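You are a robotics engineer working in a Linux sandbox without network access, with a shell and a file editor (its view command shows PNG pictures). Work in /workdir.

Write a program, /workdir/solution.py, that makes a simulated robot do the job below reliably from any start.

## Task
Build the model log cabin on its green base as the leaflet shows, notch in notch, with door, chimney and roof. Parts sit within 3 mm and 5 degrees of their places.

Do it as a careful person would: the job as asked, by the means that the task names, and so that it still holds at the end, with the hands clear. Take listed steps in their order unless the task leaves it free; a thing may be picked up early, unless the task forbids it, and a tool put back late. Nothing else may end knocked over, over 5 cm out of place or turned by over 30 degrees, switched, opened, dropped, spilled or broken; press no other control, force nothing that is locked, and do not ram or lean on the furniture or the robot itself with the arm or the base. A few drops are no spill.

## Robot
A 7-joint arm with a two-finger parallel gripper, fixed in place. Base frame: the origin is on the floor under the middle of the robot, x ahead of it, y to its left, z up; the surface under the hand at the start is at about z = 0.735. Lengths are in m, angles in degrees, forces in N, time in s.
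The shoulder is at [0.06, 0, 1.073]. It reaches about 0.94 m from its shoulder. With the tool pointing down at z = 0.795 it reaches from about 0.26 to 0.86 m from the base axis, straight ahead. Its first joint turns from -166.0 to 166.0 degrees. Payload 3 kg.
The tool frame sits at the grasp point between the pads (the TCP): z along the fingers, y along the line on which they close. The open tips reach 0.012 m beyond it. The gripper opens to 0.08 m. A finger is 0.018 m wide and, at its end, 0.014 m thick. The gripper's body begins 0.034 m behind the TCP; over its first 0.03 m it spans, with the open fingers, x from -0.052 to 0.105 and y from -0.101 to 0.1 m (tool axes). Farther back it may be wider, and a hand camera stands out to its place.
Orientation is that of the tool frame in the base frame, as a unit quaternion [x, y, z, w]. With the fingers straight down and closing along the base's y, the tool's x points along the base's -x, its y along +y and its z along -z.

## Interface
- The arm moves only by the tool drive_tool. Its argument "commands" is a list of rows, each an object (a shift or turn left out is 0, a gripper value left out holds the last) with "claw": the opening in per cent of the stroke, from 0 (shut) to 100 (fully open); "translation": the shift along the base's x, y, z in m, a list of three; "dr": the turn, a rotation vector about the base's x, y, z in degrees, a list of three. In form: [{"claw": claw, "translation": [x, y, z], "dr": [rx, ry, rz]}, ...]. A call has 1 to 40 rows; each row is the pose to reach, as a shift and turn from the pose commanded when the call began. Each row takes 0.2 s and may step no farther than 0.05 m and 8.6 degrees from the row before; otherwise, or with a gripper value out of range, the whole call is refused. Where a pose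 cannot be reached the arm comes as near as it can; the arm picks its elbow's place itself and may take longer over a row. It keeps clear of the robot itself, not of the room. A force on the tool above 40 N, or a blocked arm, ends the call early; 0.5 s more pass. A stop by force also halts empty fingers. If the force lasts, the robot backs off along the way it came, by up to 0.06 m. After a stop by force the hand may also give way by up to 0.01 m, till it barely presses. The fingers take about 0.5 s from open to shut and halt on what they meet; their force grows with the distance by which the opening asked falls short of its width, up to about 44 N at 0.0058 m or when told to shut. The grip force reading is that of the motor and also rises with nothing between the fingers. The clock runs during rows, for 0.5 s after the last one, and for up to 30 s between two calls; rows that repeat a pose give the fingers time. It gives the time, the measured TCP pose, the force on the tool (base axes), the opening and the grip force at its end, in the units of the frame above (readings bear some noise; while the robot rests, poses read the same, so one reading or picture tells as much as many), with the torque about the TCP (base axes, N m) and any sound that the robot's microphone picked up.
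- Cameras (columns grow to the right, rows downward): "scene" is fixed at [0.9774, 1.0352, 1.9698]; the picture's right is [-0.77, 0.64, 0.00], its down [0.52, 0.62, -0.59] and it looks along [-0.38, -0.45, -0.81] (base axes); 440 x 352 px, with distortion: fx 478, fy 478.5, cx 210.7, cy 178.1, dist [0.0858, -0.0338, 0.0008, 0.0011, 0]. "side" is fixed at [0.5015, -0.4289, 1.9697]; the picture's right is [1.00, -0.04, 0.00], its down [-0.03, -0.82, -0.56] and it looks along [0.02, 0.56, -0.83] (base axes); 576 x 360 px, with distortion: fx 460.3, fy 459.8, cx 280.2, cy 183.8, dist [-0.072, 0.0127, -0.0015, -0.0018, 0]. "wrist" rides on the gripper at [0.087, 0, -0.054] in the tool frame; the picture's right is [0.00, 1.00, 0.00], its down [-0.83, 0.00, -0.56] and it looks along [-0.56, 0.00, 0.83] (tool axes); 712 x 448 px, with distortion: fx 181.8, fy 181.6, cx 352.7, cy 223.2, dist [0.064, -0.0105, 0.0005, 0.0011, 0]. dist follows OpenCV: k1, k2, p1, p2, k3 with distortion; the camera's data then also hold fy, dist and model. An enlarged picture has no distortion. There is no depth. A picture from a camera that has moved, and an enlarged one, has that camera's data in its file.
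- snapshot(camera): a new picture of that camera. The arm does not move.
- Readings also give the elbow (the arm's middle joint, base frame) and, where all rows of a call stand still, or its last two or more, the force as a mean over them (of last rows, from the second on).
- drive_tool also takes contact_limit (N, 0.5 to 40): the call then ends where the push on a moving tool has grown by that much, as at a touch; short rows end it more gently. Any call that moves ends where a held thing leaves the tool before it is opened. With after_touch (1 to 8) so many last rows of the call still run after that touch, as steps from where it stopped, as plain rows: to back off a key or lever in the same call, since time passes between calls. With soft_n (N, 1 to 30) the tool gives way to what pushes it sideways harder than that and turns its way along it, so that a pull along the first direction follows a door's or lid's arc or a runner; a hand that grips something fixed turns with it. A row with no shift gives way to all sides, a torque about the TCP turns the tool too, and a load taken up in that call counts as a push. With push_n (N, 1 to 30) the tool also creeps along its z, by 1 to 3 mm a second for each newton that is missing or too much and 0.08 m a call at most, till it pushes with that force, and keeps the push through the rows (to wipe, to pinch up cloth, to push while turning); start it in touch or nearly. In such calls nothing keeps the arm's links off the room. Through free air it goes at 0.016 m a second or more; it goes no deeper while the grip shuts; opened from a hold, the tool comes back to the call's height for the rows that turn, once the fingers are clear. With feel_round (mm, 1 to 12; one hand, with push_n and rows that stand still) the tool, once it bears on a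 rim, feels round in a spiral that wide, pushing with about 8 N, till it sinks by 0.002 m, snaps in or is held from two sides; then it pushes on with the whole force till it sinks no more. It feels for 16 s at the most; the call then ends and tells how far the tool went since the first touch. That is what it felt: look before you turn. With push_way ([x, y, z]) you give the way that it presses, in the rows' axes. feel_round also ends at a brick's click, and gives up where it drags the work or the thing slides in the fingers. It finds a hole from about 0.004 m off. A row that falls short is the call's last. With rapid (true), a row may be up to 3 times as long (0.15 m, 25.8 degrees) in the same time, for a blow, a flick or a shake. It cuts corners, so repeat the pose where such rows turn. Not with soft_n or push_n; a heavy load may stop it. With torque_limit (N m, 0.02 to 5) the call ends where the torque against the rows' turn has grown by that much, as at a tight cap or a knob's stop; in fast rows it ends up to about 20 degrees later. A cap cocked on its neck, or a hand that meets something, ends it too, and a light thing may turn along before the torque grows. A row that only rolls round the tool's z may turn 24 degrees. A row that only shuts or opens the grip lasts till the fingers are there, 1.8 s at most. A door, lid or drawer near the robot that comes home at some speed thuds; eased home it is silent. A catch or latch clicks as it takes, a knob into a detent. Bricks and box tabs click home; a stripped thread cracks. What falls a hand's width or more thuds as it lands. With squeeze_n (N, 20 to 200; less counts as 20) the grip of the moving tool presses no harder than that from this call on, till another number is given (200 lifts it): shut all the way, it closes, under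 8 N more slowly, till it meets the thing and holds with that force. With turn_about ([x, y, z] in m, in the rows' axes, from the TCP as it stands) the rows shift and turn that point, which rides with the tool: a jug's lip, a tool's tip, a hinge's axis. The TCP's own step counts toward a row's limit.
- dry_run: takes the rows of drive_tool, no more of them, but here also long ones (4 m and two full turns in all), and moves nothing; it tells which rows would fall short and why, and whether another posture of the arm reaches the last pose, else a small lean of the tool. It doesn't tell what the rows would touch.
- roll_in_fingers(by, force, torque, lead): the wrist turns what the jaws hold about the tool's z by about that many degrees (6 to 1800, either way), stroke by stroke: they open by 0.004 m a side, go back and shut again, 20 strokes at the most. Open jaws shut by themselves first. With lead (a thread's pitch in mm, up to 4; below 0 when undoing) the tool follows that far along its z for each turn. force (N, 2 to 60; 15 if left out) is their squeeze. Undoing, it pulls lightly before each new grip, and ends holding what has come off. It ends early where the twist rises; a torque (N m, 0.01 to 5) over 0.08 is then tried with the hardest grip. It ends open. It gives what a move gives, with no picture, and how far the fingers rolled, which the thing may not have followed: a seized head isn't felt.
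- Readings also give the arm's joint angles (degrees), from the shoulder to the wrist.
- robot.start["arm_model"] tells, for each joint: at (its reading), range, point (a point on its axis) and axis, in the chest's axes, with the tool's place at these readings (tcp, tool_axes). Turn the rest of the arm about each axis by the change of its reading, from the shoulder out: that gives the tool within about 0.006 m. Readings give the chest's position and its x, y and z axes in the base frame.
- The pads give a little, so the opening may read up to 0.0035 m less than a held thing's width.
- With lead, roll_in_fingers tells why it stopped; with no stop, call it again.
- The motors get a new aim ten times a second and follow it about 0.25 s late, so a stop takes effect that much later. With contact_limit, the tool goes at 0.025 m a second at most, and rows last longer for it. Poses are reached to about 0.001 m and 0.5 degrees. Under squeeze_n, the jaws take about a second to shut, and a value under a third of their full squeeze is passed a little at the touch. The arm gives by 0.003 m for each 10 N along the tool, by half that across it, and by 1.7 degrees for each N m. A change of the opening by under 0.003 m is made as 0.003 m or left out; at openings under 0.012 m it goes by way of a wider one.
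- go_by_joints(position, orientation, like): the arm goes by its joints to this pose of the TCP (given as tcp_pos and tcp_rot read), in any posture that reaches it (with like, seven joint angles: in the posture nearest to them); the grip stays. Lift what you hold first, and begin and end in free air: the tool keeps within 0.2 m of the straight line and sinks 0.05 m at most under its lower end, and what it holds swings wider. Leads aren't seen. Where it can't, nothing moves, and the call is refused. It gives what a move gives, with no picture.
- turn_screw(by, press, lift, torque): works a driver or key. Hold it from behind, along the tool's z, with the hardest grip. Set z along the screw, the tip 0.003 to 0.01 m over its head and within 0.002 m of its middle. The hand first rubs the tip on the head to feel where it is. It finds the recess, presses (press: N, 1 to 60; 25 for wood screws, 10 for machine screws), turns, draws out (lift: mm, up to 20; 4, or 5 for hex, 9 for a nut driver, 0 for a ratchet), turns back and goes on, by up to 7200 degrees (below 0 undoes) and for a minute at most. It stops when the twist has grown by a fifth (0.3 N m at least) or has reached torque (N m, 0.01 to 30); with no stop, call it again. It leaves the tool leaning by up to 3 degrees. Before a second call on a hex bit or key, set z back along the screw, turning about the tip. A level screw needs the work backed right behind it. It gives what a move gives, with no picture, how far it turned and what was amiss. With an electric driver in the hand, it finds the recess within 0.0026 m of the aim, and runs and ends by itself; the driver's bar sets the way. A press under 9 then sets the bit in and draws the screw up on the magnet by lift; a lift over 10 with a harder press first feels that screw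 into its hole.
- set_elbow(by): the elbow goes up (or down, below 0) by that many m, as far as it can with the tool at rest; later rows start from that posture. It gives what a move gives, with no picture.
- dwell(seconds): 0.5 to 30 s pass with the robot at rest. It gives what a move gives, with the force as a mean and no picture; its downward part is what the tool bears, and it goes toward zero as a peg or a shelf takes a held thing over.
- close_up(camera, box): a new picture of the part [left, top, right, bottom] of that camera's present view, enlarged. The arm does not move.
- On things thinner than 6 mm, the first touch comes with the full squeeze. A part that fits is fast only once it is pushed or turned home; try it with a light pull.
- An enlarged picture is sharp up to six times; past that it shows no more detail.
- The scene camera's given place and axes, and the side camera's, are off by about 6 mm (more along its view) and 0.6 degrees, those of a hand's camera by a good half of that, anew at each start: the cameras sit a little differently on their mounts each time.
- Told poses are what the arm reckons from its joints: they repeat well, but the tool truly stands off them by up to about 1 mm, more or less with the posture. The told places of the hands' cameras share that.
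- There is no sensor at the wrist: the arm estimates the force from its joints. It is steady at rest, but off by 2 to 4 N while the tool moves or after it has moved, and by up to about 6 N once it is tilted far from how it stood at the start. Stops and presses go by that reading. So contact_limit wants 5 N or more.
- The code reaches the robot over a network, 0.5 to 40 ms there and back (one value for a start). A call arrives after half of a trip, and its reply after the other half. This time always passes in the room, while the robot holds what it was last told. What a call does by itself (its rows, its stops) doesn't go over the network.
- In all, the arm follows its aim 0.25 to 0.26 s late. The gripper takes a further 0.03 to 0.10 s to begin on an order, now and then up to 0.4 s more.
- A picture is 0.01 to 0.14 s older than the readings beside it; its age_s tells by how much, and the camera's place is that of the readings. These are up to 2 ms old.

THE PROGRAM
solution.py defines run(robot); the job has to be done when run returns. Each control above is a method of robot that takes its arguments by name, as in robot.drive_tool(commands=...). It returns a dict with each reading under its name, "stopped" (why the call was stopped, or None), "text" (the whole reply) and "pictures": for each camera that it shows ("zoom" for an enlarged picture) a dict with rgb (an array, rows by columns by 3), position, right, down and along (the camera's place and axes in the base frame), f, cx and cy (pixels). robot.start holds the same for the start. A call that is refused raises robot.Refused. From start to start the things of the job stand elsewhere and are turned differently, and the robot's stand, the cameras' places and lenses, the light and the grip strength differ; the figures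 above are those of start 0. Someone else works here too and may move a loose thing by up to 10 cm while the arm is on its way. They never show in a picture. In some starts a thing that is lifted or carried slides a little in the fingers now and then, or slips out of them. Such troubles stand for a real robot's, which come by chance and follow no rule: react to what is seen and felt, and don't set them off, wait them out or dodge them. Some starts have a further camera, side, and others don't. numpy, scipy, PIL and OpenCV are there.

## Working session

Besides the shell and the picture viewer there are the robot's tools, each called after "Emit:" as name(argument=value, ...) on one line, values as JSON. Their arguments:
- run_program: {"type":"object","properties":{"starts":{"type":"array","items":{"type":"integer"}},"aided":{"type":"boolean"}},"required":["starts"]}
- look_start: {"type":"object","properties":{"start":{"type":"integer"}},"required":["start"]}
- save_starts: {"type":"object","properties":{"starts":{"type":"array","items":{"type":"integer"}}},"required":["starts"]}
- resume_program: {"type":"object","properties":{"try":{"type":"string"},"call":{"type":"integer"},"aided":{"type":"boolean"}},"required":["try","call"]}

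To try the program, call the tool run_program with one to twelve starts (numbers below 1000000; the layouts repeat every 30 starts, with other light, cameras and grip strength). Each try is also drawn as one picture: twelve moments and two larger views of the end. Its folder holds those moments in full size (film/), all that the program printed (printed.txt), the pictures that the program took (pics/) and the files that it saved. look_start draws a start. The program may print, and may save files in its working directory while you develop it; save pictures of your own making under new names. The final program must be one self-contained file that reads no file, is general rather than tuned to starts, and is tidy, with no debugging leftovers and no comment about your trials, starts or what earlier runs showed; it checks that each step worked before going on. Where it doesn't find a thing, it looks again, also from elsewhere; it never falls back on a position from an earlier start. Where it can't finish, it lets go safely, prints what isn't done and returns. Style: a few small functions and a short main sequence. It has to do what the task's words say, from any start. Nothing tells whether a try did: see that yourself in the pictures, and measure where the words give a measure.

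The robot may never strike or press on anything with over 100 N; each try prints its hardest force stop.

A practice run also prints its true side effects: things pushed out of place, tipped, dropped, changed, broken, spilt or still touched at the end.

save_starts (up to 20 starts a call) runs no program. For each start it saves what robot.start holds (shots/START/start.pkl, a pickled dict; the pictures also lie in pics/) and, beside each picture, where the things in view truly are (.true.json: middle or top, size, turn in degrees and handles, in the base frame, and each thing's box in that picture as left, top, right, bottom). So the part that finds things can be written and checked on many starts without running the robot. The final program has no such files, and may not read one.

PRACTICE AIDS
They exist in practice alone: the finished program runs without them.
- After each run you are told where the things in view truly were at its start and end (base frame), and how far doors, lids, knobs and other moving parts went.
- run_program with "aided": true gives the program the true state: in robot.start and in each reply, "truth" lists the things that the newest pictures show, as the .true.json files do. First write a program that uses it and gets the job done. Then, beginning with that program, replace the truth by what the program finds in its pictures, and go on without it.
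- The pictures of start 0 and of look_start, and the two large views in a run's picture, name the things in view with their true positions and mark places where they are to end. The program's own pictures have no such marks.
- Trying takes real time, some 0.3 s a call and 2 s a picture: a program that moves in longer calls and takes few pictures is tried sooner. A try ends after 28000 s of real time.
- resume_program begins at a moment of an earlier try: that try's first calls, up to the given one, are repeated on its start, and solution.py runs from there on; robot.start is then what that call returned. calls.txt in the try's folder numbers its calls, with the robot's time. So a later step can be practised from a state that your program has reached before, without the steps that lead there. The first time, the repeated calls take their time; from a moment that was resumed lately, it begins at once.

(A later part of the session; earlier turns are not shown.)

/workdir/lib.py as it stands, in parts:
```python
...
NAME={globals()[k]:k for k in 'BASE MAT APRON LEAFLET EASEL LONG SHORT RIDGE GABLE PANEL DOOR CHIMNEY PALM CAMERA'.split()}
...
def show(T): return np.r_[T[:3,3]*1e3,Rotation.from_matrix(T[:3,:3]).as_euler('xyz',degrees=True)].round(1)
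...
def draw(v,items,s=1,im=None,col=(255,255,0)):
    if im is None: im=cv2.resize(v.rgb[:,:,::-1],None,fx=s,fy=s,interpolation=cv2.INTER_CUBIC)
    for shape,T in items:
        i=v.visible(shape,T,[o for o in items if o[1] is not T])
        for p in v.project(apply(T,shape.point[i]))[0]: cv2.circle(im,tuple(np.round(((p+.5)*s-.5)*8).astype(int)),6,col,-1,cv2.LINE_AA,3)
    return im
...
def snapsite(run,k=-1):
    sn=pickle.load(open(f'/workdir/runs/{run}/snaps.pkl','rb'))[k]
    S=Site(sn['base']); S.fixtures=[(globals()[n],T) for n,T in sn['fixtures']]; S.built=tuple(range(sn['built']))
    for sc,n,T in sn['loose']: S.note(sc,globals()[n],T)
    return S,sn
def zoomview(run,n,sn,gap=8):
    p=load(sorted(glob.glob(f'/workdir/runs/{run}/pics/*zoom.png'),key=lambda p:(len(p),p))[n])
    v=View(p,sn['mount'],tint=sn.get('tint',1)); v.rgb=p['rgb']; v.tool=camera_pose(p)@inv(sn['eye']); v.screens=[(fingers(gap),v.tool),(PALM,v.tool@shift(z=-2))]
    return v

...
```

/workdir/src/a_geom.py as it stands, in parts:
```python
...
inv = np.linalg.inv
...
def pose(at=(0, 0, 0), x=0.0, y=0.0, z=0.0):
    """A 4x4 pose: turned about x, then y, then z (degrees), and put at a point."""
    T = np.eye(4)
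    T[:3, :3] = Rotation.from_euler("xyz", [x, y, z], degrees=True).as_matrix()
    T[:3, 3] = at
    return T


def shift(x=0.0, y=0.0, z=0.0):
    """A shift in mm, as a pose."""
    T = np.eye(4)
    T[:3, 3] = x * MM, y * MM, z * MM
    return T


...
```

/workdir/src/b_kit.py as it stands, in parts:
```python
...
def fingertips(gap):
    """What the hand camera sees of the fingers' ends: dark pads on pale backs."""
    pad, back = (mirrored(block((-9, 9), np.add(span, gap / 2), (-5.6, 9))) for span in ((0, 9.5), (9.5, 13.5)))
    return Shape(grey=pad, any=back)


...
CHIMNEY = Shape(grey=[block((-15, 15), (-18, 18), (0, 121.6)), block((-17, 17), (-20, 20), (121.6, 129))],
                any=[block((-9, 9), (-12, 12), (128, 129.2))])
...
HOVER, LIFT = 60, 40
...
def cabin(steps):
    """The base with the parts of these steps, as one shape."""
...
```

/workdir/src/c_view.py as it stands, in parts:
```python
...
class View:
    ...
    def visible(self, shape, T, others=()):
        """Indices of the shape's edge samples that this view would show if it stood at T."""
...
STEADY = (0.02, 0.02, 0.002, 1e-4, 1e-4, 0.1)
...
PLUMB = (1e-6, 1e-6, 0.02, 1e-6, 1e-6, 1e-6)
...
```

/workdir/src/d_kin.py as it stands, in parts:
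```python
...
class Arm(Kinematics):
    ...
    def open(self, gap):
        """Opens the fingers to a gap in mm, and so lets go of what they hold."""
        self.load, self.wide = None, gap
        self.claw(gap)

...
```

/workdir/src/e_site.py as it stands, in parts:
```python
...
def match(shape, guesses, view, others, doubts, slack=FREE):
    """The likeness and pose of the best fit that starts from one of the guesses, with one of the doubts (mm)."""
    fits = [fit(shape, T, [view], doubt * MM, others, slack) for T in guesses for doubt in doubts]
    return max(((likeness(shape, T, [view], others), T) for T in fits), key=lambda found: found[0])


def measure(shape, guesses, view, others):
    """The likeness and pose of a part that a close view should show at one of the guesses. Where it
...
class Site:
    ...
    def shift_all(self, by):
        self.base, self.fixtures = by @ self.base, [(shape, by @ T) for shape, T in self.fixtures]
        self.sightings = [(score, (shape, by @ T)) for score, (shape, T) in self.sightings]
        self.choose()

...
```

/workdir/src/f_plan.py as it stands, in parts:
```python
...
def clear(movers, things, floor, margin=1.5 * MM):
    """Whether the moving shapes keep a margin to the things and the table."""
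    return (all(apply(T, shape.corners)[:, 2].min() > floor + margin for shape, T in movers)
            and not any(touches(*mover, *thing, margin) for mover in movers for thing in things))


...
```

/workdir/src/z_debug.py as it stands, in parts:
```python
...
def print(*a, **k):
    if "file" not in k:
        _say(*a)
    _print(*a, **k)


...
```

```bash
cd /workdir; export OMP_NUM_THREADS=1 OPENBLAS_NUM_THREADS=1; sed -n 1,75p src/e_site.py; sed -n 50,58p src/b_kit.py; sed -n 106,134p src/b_kit.py; cat > t108.py <<'E'
from lib import *
run='073_start277'
S,sn=snapsite(run)
B=S.base
v=zoomview(run,73,sn,52)
best=max((measure(CHIMNEY,[B@shift(x,y,-12)@pose(z=10.2)@pose(y=90)],v,()) for x in (440,450,460) for y in (-40,-35)),key=lambda r:r[0])
print('sight',best[0],show(inv(B)@best[1]))
tool=v.tool@shift(z=HOVER); held=inv(tool)@best[1]; print('held',show(held),'grip',show(inv(held)))
ims=[draw(v,[(CHIMNEY,best[1])])]
for n in (75,76):
    v=zoomview(run,n,sn,36)
    sc,T=measure(CHIMNEY,[v.tool@held],v,()); print(n,'plain',sc,show(inv(v.tool)@T@inv(held)),len(v.visible(CHIMNEY,T)))
    ims.append(draw(v,[(CHIMNEY,T)]))
    sc,T=measure(CHIMNEY,[v.tool@pose(y=a)@held for a in sorted(range(-45,46,3),key=abs)],v,()); print(n,'turned',sc,show(inv(v.tool)@T@inv(held)),len(v.visible(CHIMNEY,T)))
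    ims.append(draw(v,[(CHIMNEY,T)]))
for n in (108,109,110,111): ims.append(draw(zoomview(run,n,sn,36),[]))
cv2.imwrite('tmp/c277.png',np.vstack([np.hstack([cv2.resize(i,(534,336)) for i in ims[k:k+3]]) for k in (0,3,6)]))
E
timeout 100 python t108.py
```

```text
# ---------------------------------------------------------------- Knowing the table

TOPS = {MAT: 9 * MM, BASE: -TABLE * MM}


def match(shape, guesses, view, others, doubts, slack=FREE):
    """The likeness and pose of the best fit that starts from one of the guesses, with one of the doubts (mm)."""
    fits = [fit(shape, T, [view], doubt * MM, others, slack) for T in guesses for doubt in doubts]
    return max(((likeness(shape, T, [view], others), T) for T in fits), key=lambda found: found[0])


def measure(shape, guesses, view, others):
    """The likeness and pose of a part that a close view should show at one of the guesses. Where it
    matches poorly, the part is sought round about."""
    def refined(score, found):
        if shape in LOGS and score > 0.15:
            found = fit(shape, fit_roll(shape, found, view, range(-90, 90, 5)), [view], MM, others)
            found = fit_roll(shape, found, view, range(-14, 15, 2))
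            score = likeness(shape, found, [view], others)
        return score, found

    best = refined(*match(shape, guesses, view, others, (0.6, 1.5, 4)))
    if best[0] < 0.55:
        spread = np.r_[[5 * MM] * 3, 0.8 if shape in LOGS else 0.15, 0.08, 0.08]
        around = [guesses[0] @ nudge(step) for step in np.random.default_rng(0).normal(0, spread, (60, 6))]
        afar = refined(*match(shape, around, view, others, [3]))
        best = afar if afar[0] > best[0] + 0.08 else best
    return best[0], min(twins(shape, best[1]), key=lambda T: norm(turn(T, guesses[0])))


def alike(shape, T):
    """Poses that a part seen roughly at T may truly have."""
    if shape in (DOOR, CHIMNEY) and abs(T[2, 2]) < 0.5:
        return [T, T @ pose(2 * shape.middle, x=180)]
    return [T @ pose(x=tilt) for tilt in ((0, -15, 15) if shape is PANEL else (0, -30, 30) if shape in LOGS else (0,))]


def twins(shape, T):
    """The poses in which a part looks just as at T."""
    return [T @ pose(x=x, z=z) for x in (0, 180)[:1 + (shape in LOGS)] for z in (0, 180)]


@functools.cache
def resting_poses(shape):
    """For each way to rest, the poses on the table in all directions."""
    return [[resting(shape, pose(z=angle) @ rest) for angle in range(0, 180 if rest is UPRIGHT or shape in LOGS else 360, 4)]
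            for rest in RESTS[shape] + [pose(x=90)] * (shape in LOGS)]


@functools.cache
def leaning_poses(shape):
    tilts = [pose(y=pitch) for pitch in (0, 12, 24, 36, 48)] if shape in LOGS else [
        pose(x=x, y=y) for x, y in ((0, 0), (20, 0), (-20, 0), (0, 20), (0, -20))]
    return [resting(shape, pose(z=angle) @ tilt @ rest) for rest in RESTS[shape] for tilt in tilts for angle in range(0, 360, 6)]


def shadow(shape, T):
    return cv2.convexHull(np.float32(apply(T, shape.corners)[:, :2] / MM))


def overlap(a, b):
    """The share of the smaller of two things that the other covers, seen from above."""
    a, b = shadow(*a), shadow(*b)
    return cv2.intersectConvexConvex(a, b)[0] / min(cv2.contourArea(a), cv2.contourArea(b))


class Site:
    """Where things stand: the base, the mat and the leaflet, the parts built in and the loose ones."""

    def __init__(self, base):
        self.base, self.fixtures, self.built, self.sightings, self.loose = base, [], (), [], []
        self.setbacks, self.origin, self.parked = 0, None, []

PANEL = Shape(
    green=[block((-82.5, 82.5), (-35, 35), (0, 4.8))],
    log=[bevelled((-70, 70), (-6, 6), (4.8, 17.8), 2, 2)],
    pale=mirrored(bevelled((41, 51), (-20, 20), (0, -6.2), 2.5, 3)))
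DOOR = Shape(red=[block((-20, 20), (-4, 4), (0, 58))], any=[block((-10.3, 10.3), (-4.3, 4.3), (35.8, 50.2))])
CHIMNEY = Shape(grey=[block((-15, 15), (-18, 18), (0, 121.6)), block((-17, 17), (-20, 20), (121.6, 129))],
                any=[block((-9, 9), (-12, 12), (128, 129.2))])

NAMES = {LONG: "long log", SHORT: "short log", RIDGE: "ridge pole", GABLE: "gable", PANEL: "roof panel",
    + [(shift(x * side, y, top / 2 - 5.9) @ pose(x=90), top + 11.8, 1 + x / 130 + abs(y) / 6)
       for x, top in ((8.6, 51.2), (78, 19.7)) for side in (1, -1) for y in (0, 3, -3)],
    PANEL: [(shift(x=x, z=15), 12, abs(x) / 65) for x in (0, 25, -25, 50, -50)] + [(shift(x=x, z=2.4), 70, 4) for x in (70, -70)],
    DOOR: [(shift(y=y, z=z) @ way, width, abs(y) / 65 + (z < 48)) for y in (0, 4, -4, 9.5, -9.5)
           for z, way, width in ((48 + abs(y) / 2.4, CROSSWISE, 40), (10, CROSSWISE, 40), (29, pose(x=90), 58))]
    + [(shift(x=x, z=48), 8, 1) for x in (10, -10)],
    CHIMNEY: [(shift(z=z) @ way, width, ((105 - z) / 52) ** 2)
              for z in (105, 65, 20) for way, width in ((UPRIGHT, 36), (CROSSWISE, 30))]}

# Logs and gables can also be held with a finger in a notch, and an overturned panel by a cleat.
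TIP_GRIPS = {
    LONG: tip_grips(81.35, 7.7, 17.3, (0, 180)),
    SHORT: tip_grips(66.35, 7.7, 17.3, (0, 180)),
    GABLE: tip_grips(70.35, 7.7, 25.3, [180], (85, -5, 3.5), (90, -6, 3.5), (85, -0.5, 3.8), (90, -1, 3.8)),
    PANEL: tip_grips(46, 1.55, 10, [180], (15, 5, 4), (30, 3, 4.5))}

# How far the tool may lean from upright to take or set a part, in degrees.
LEANS = {shape: 42 if shape in LOGS else 62 for shape in NAMES} | {GABLE: 92}

# By how many mm the fingers may stop short of their usual hold where they have no room for it.
SHORTS = {shape: (0, 3) if shape in LOGS else (0,) for shape in NAMES} | {CHIMNEY: (0, 8)}

# The ways in which parts can rest on the table, the best to set them down in first.
RESTS = {shape: [UPRIGHT] for shape in NAMES} | {
    DOOR: [UPRIGHT, pose(x=90), pose(y=90)], CHIMNEY: [UPRIGHT, pose(x=90), pose(y=90)],
    GABLE: [pose(y=90), pose(x=96), UPRIGHT], PANEL: [UPRIGHT, pose(x=160)]}

# An overturned panel may also be stood on its end at such a slant that it tips the right way up.
SETTINGS = RESTS | {PANEL: [UPRIGHT, pose(y=45), pose(y=60), pose(y=75), pose(x=180)]}
sight 0.6897195624160297 [479.2 -23.1 -12.    0.6  89.   10.8]
held [-55.6  -0.6  37.9 179.2 -61.3   0.7] grip [  -6.5   -0.9   67.  -179.6  -61.3   -0. ]
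75 plain 0.47083860456500726 [ 0.5 -4.   1.5 -1.  -2.  -2.2] 132
75 turned 0.42020414206377876 [-1.8 -0.2 -9.8  7.6 42.3  9. ] 101
76 plain 0.44343577086729863 [ 8.  -5.3  7.1  5.4 -3.   4.6] 147
76 turned 0.7555601168187825 [  2.4   1.2  -3.2   0.4 -14.6   0. ] 184
```

View /workdir/tmp/c277.png

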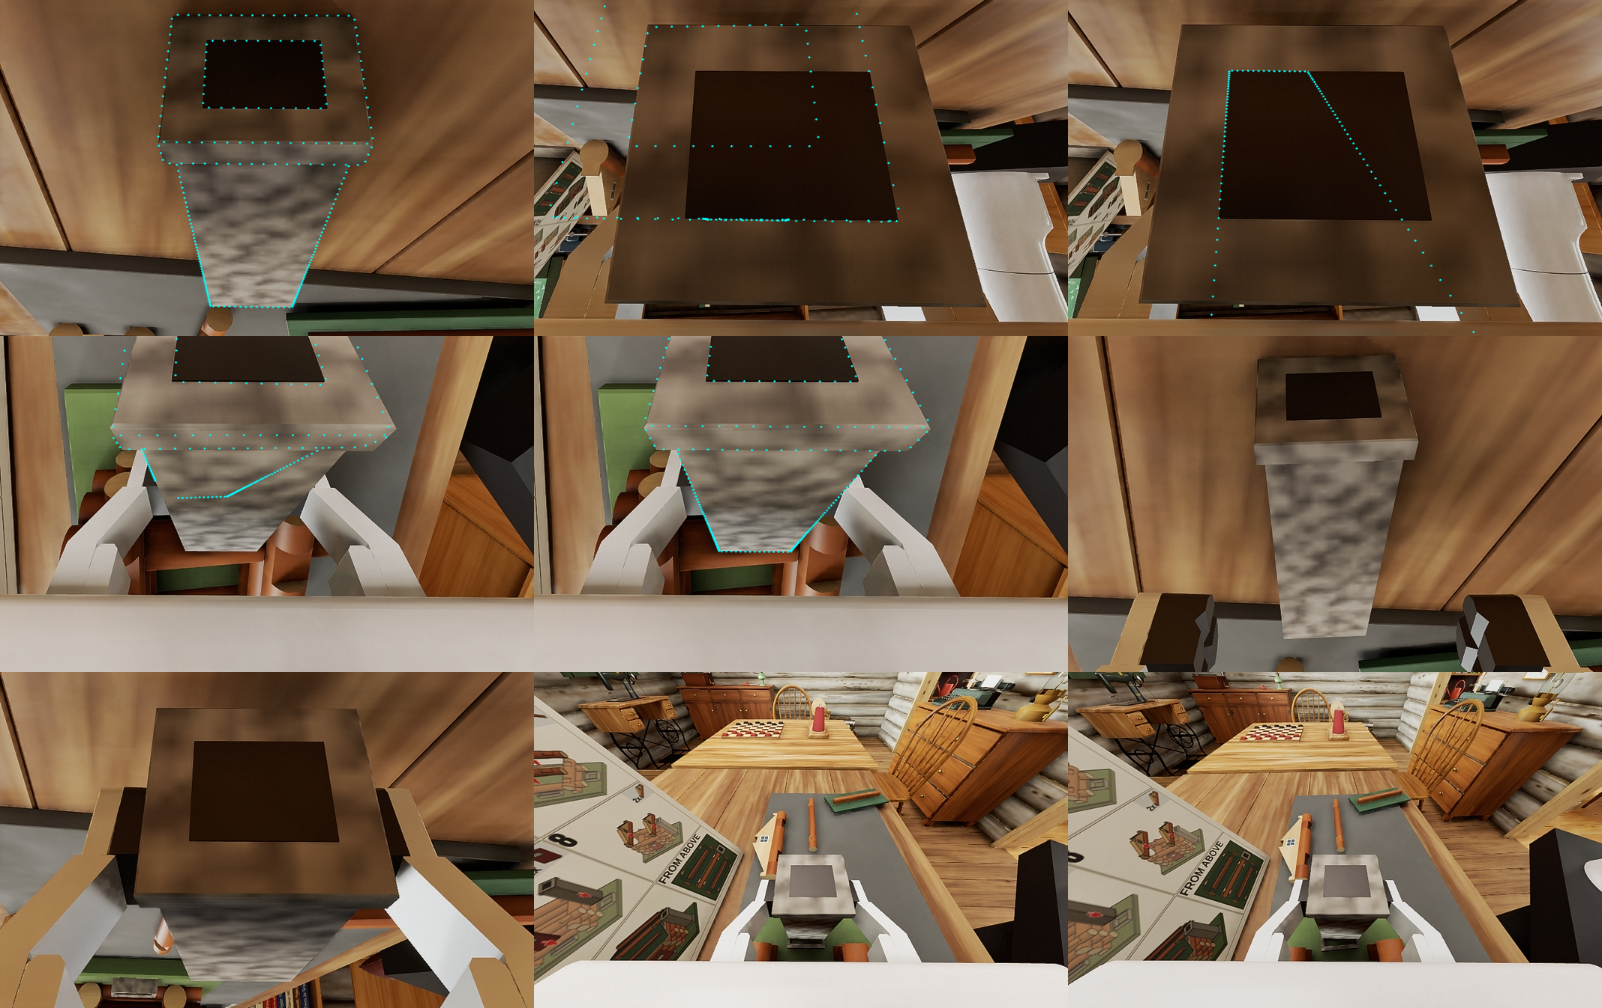

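```bash
cd /workdir; export OMP_NUM_THREADS=1 OPENBLAS_NUM_THREADS=1; sed -n 1,48p src/b_kit.py; sed -n 60,100p src/b_kit.py; grep -n -A22 "^def paint_fits" src/*.py; grep -n -A3 "def stuck" src/e_site.py; cat > t109.py <<'E'
from lib import *
run='073_start277'
S,sn=snapsite(run); B=S.base
calls=[l.split() for l in open(f'runs/{run}/calls.txt') if l.strip()]
cu=[(int(c[0]),float(c[1])) for c in calls if c[-1]=='close_up']
# level correction
for n in range(11,20):
    v=zoomview(run,n,sn,80); v.screens.clear(); tips=fingertips(80)
    sc,seen=match(tips,[v.tool@shift(z=z) for z in range(-15,16,3)],v,(),[2],PLUMB); print(n,round(sc,2),(v.tool-seen)[2,3],v.f)
    if sc>.2: break
rise=pose((0,0,(v.tool-seen)[2,3])); sn['mount']=inv(rise@sn['eye'])@sn['eye']@sn['mount']; S.shift_all(rise); B=S.base
sn['base']=B; sn['fixtures']=[(NAME[a],b) for a,b in S.fixtures]; pickle.dump(sn,open('tmp/sn277.pkl','wb'))
C=cabin(S.built)
for n in (90,97):
    v=zoomview(run,n,sn,60); sc,T=match(C,[B@shift(-19,-2)],v,(),[2,6],STEADY); print(n,cu[n],round(sc,2),show(inv(B)@T))
B2=T
for n in range(108,155):
    v=zoomview(run,n,sn,36); t=inv(B2)@v.tool
    if abs(t[0,3]-.1)<.04 and t[2,3]<.15:
        sc,T=measure(CHIMNEY,[B2@shift(107.2,0,25)],v,()); s2,Tb=match(C,[B2],v,[(CHIMNEY,T)],[2],STEADY)
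        print(n,cu[n],show(t),'chim',round(sc,2),show(inv(B2)@T),'base',round(s2,2),len(v.visible(C,B2,[(CHIMNEY,T)])),show(inv(B2)@Tb))
E
timeout 200 python t109.py
```

```text
# ---------------------------------------------------------------- The kit (mm)

def socket(x, y, height):
    """A rim with a lead-in round an opening of the given half sizes."""
    def wall(inner, length):
        outline = [(0, 0), (4.3, 0), (4.3, height), (1.5, height), (0, height - 1.5)]
        return slab([(inner + u, z) for u, z in outline], 2 * length + 8.6)
    return mirrored(wall(x, y), apply(pose(z=90), wall(y, x)))


@functools.cache
def fingers(gap):
    """The fingers in the tool's frame, opened by that many mm."""
    g = gap / 2
    return Shape(any=mirrored(
        block((-9, 9), (g, g + 14), (-5.6, 12)), block((-10.5, 10.5), (g + 13, g + 26), (-34, -22)),
        np.vstack([block((-9, 9), (g + 8, g + 15), [-5.6]), block((-10.5, 10.5), (g + 17, g + 26), [-22])])))


def fingertips(gap):
    """What the hand camera sees of the fingers' ends: dark pads on pale backs."""
    pad, back = (mirrored(block((-9, 9), np.add(span, gap / 2), (-5.6, 9))) for span in ((0, 9.5), (9.5, 13.5)))
    return Shape(grey=pad, any=back)


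PALM = Shape(any=[np.vstack([block((-19, 19), (-101, 101), [-33]), block((-24, 24), (-106, 106), [-43]),
                             block((-34, 34), (-106, 106), (-75, -107))]),
                  block((-56, -29), (-17, 17), (-87, -42)), block((-48, 48), (-48, 48), (-170, -105))])
CAMERA = Shape(any=[block((70, 118), (-20, 20), (-90, -45)), block((30, 80), (-10, 10), (-107, -68))])
BASE = Shape(
    green=[bevelled((-105.3, 132.4), (-92, 92), (-18, 0), 1.6, 3.5)],
    log=mirrored(*moved(shift(x=60) @ pose(z=90), notched(75, 12, 45, 25.3, (0, 6), (0, 99)))),
    grey=moved(shift(y=-67.1), socket(20.5, 4.5, 10)) + moved(shift(x=107.2), socket(15.5, 18.5, 12)))
MAT = Shape(grey=[block((-438, 438), (-148, 148), (0, 9)), *moved(shift(-392.5, 101.5, 9), socket(20.5, 4.5, 10))])
APRON = Shape(any=[block((-441, 441), (-151, 151), (0, 9))])
TABLE_TOP = Shape(any=[block((-605, 605), (-200, 500), (-9, 200))])
LEAFLET = Shape(grey=moved(shift(z=9) @ pose(x=-30), [block((-210, 210), (0, 1), (0, 297))]))
EASEL = Shape(any=moved(pose(z=90), [slab([(-10, 0), (147, 272), (155, 272), (200, 0)], 430)]))
LONG = Shape(log=notched(90, 12, 60, 25.4, (-6, 6)))
SHORT = Shape(log=notched(75, 12, 45, 25.4, (-6, 6)))
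RIDGE = Shape(log=notched(85, 7.9, 60, 15.3, (-4.1, 4.1)))
GABLE = Shape(
    pale=notched(83, 11.8, 45, 25.4, (-6, 99)) + mirrored(
        slab([(8.6, 5), (75.3, 5), (75.3, 14.3), (8.6, 51.2)], 14.5), block((0, 8.6), (-7.25, 7.25), (5, 43.3)),
        slab([(75.3, 5), (83, 5), (83, 19.7), (77.8, 19.7), (75.3, 14.3)], 14.5)),
    any=[block((-9, 9), (-7.5, 7.5), (18.3, 36.6))])
LOGS = LONG, SHORT, RIDGE
UPRIGHT, CROSSWISE = np.eye(4), pose(z=90)
SURFACE, HIGH = 0.735, 0.37
TABLE = -27
COURSE = 12.3
HOVER, LIFT = 60, 40

# The leaflet's steps: each part with its seat, measured from the middle of the cabin on top of the base.
STEPS = [
    *[(LONG, shift(y=45 * side, z=course * COURSE)) if course % 2 else
      (SHORT, shift(x=60 * side, z=course * COURSE) @ CROSSWISE) for course in range(1, 6) for side in (1, -1)],
    (CHIMNEY, shift(x=107.2)), (DOOR, shift(y=-67.1)),
    *[(GABLE, shift(x=60 * side, z=6 * COURSE) @ CROSSWISE) for side in (1, -1)],
    (RIDGE, shift(z=6 * COURSE + 47.4)),
    *[(PANEL, pose(z=side) @ shift(y=-44.2, z=6 * COURSE + 31.5) @ pose(x=28.95)) for side in (180, 0)]]


@functools.cache
def cabin(steps):
    """The base with the parts of these steps, as one shape."""
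    paints = collections.defaultdict(list)
    for shape, seat in [(BASE, UPRIGHT), *[STEPS[step] for step in steps]]:
        for name, solids in shape.paints.items():
            paints[name] += moved(seat, solids)
    return Shape(**paints)


def log_pinches(width, *offsets):
    return [(shift(x=x * side) @ pose(x=roll), width, x / 65)
            for x in offsets for side in (1, -1)[:1 + bool(x)] for roll in range(0, 180, 5)]


def tip_grips(x, z, width, rolls, *sideways):
    """Tool poses that pinch a low piece at +-x lengthwise with the fingertips at z, from above or leaning sideways."""
    return [(pose(x=roll) @ shift(x * side, 0, z) @ pose(z=way) @ shift(x=across) @ pose(y=180 + lean) @ shift(9, 0, -12), width, risk)
            for roll, side, way in itertools.product(rolls, (1, -1), (90, -90))
            for lean, across, risk in ((0, 9, 3.5), *sideways)]


# Where each part can be pinched: the middle between the pads, with y as the line of closing, the width
# and how unsure the hold is.
src/c_view.py:11:def paint_fits(lab):
src/c_view.py-12-    """How well colours suit each paint, however deep the shade. Where the picture is burnt out, any paint may be."""
src/c_view.py-13-    light, a, b, glare = np.moveaxis(lab, -1, 0)
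src/c_view.py-14-    gain = 66 / (np.clip(light, 20, 50) + 16)
src/c_view.py-15-    return np.clip([suits(gain * a, gain * b) for suits in PAINTS.values()], 0.8 * glare.clip(0, 1), 1)
src/c_view.py-16-
src/c_view.py-17-
src/c_view.py-18-def sample(image, pixels):
src/c_view.py-19-    pixels = pixels.astype(np.float32)
src/c_view.py-20-    return cv2.remap(image, pixels[..., 0], pixels[..., 1], cv2.INTER_CUBIC, borderMode=cv2.BORDER_REPLICATE)
src/c_view.py-21-
src/c_view.py-22-
src/c_view.py-23-def camera_pose(picture):
src/c_view.py-24-    T = np.eye(4)
src/c_view.py-25-    T[:3] = np.column_stack([picture[key] for key in ("right", "down", "along", "position")])
src/c_view.py-26-    return T
src/c_view.py-27-
src/c_view.py-28-
src/c_view.py-29-class View:
src/c_view.py-30-    """An enlarged (so undistorted) picture, with its camera's pose and the things that hide others in it."""
src/c_view.py-31-
src/c_view.py-32-    def __init__(self, picture, mount=np.eye(4), screens=(), tint=1):
src/c_view.py-33-        self.f, self.centre = picture["f"], np.array([picture["cx"], picture["cy"]])
77:    def stuck(self):
78-        """Whether the present step has failed so often that narrower margins are worth the risk."""
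79-        return self.setbacks > 2
80-
11 0.36 0.000494000938834116 279.2
90 (354, 628.5) 0.45 [-20.   -2.1   1.4  -0.   -0.    0.5]
97 (375, 669.9) 0.43 [-20.4  -2.    1.4  -0.   -0.    0.5]
110 (428, 787.0) [ 103.4   -0.1  131.2 -180.   -75.2    0.1] chim 0.78 [105.8  -0.1  23.8   0.1   0.8   0.8] base 0.24 214 [ 0.4  5.  -1.9 -0.  -0.  -3.4]
111 (430, 788.2) [103.3  -0.3 130.7 178.7 -75.9  -3.2] chim 0.76 [107.8  -1.2  23.4  -0.2  -0.4  -4.6] base 0.26 209 [ 0.2  5.1 -1.7 -0.  -0.  -3.3]
117 (468, 860.6) [ 99.3  -0.  130.9 178.3 -75.7   2. ] chim 0.76 [107.6  -0.7  23.4  -0.3  -0.2   0.2] base 0.24 234 [ 0.3  4.7 -2.  -0.  -0.  -3.1]
118 (470, 861.8) [ 98.7  -0.8 130.  179.8 -75.8  -2.9] chim 0.77 [105.6  -1.1  22.    0.2   0.6  -2.5] base 0.26 249 [ 0.   5.8 -1.2 -0.  -0.  -3.7]
119 (478, 869.2) [ 99.2   0.5 130.2 178.1 -76.8  -2.7] chim 0.75 [109.4  -1.2  22.8  -0.3  -1.2  -4.6] base 0.26 242 [-0.2  6.7 -1.2 -0.  -0.  -4.1]
125 (515, 942.8) [ 103.2    0.1  130.7 -179.5  -75.2   -0.7] chim 0.79 [105.8   0.1  24.3   0.2   0.6   0.3] base 0.25 209 [ 0.6  5.4 -1.8 -0.  -0.  -3.4]
126 (517, 944.0) [ 104.    -0.6  128.6 -179.2  -76.    -4.4] chim 0.77 [108.8  -0.5  22.4   0.3  -0.6  -3.5] base 0.23 211 [ 0.2  4.7 -1.6 -0.  -0.  -2.9]
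127 (525, 951.5) [102.9  -0.4 128.  179.8 -75.3  -3. ] chim 0.78 [105.2  -0.3  21.6   0.2   0.7  -2.4] base 0.28 197 [-2.8  0.2 -2.3 -0.  -0.   0.1]
138 (573, 1056.8) [ 103.1    0.3  129.6 -178.4  -75.4   -1.4] chim 0.78 [105.9   0.5  22.6   0.3   0.6   0.6] base 0.23 207 [ 0.6  5.1 -2.  -0.  -0.  -3.3]
139 (575, 1058.0) [ 103.2   -0.9  129.6 -179.   -75.8   -4.8] chim 0.78 [107.4  -0.8  22.9   0.4  -0.2  -4.1] base 0.25 209 [ 0.3  5.  -1.6 -0.  -0.  -3.1]
140 (583, 1065.6) [103.7  -0.9 129.4 180.  -75.1  -2.9] chim 0.79 [105.6  -0.7  22.5   0.3   1.   -1.9] base 0.23 202 [ 0.3  4.9 -1.9 -0.  -0.  -3.2]
146 (620, 1139.3) [103.1  -0.2 130.2 178.9 -75.    0.9] chim 0.77 [105.3  -0.3  22.5   0.1   0.9   0.6] base 0.25 203 [ 0.1  5.2 -2.1 -0.  -0.  -3.3]
147 (622, 1140.4) [103.   -0.2 130.8 179.5 -76.   -3.6] chim 0.75 [108.1  -0.7  23.2   0.1  -0.6  -4.1] base 0.27 209 [ 0.1  5.5 -1.5 -0.  -0.  -3.3]
148 (630, 1148.0) [103.8  -0.5 130.  179.3 -75.4  -3.2] chim 0.76 [108.1  -1.1  22.6  -0.   -0.2  -4. ] base 0.25 212 [ 0.4  5.4 -1.4 -0.  -0.  -3.4]
154 (666, 1221.3) [112.1  -0.7 129.7 179.1  75.7  -0.4] chim 0.7 [107.6  -0.9  22.7   0.1   0.4  -0.2] base 0.36 698 [ 0.8 -0.4 -2.7 -0.  -0.   0.3]
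```

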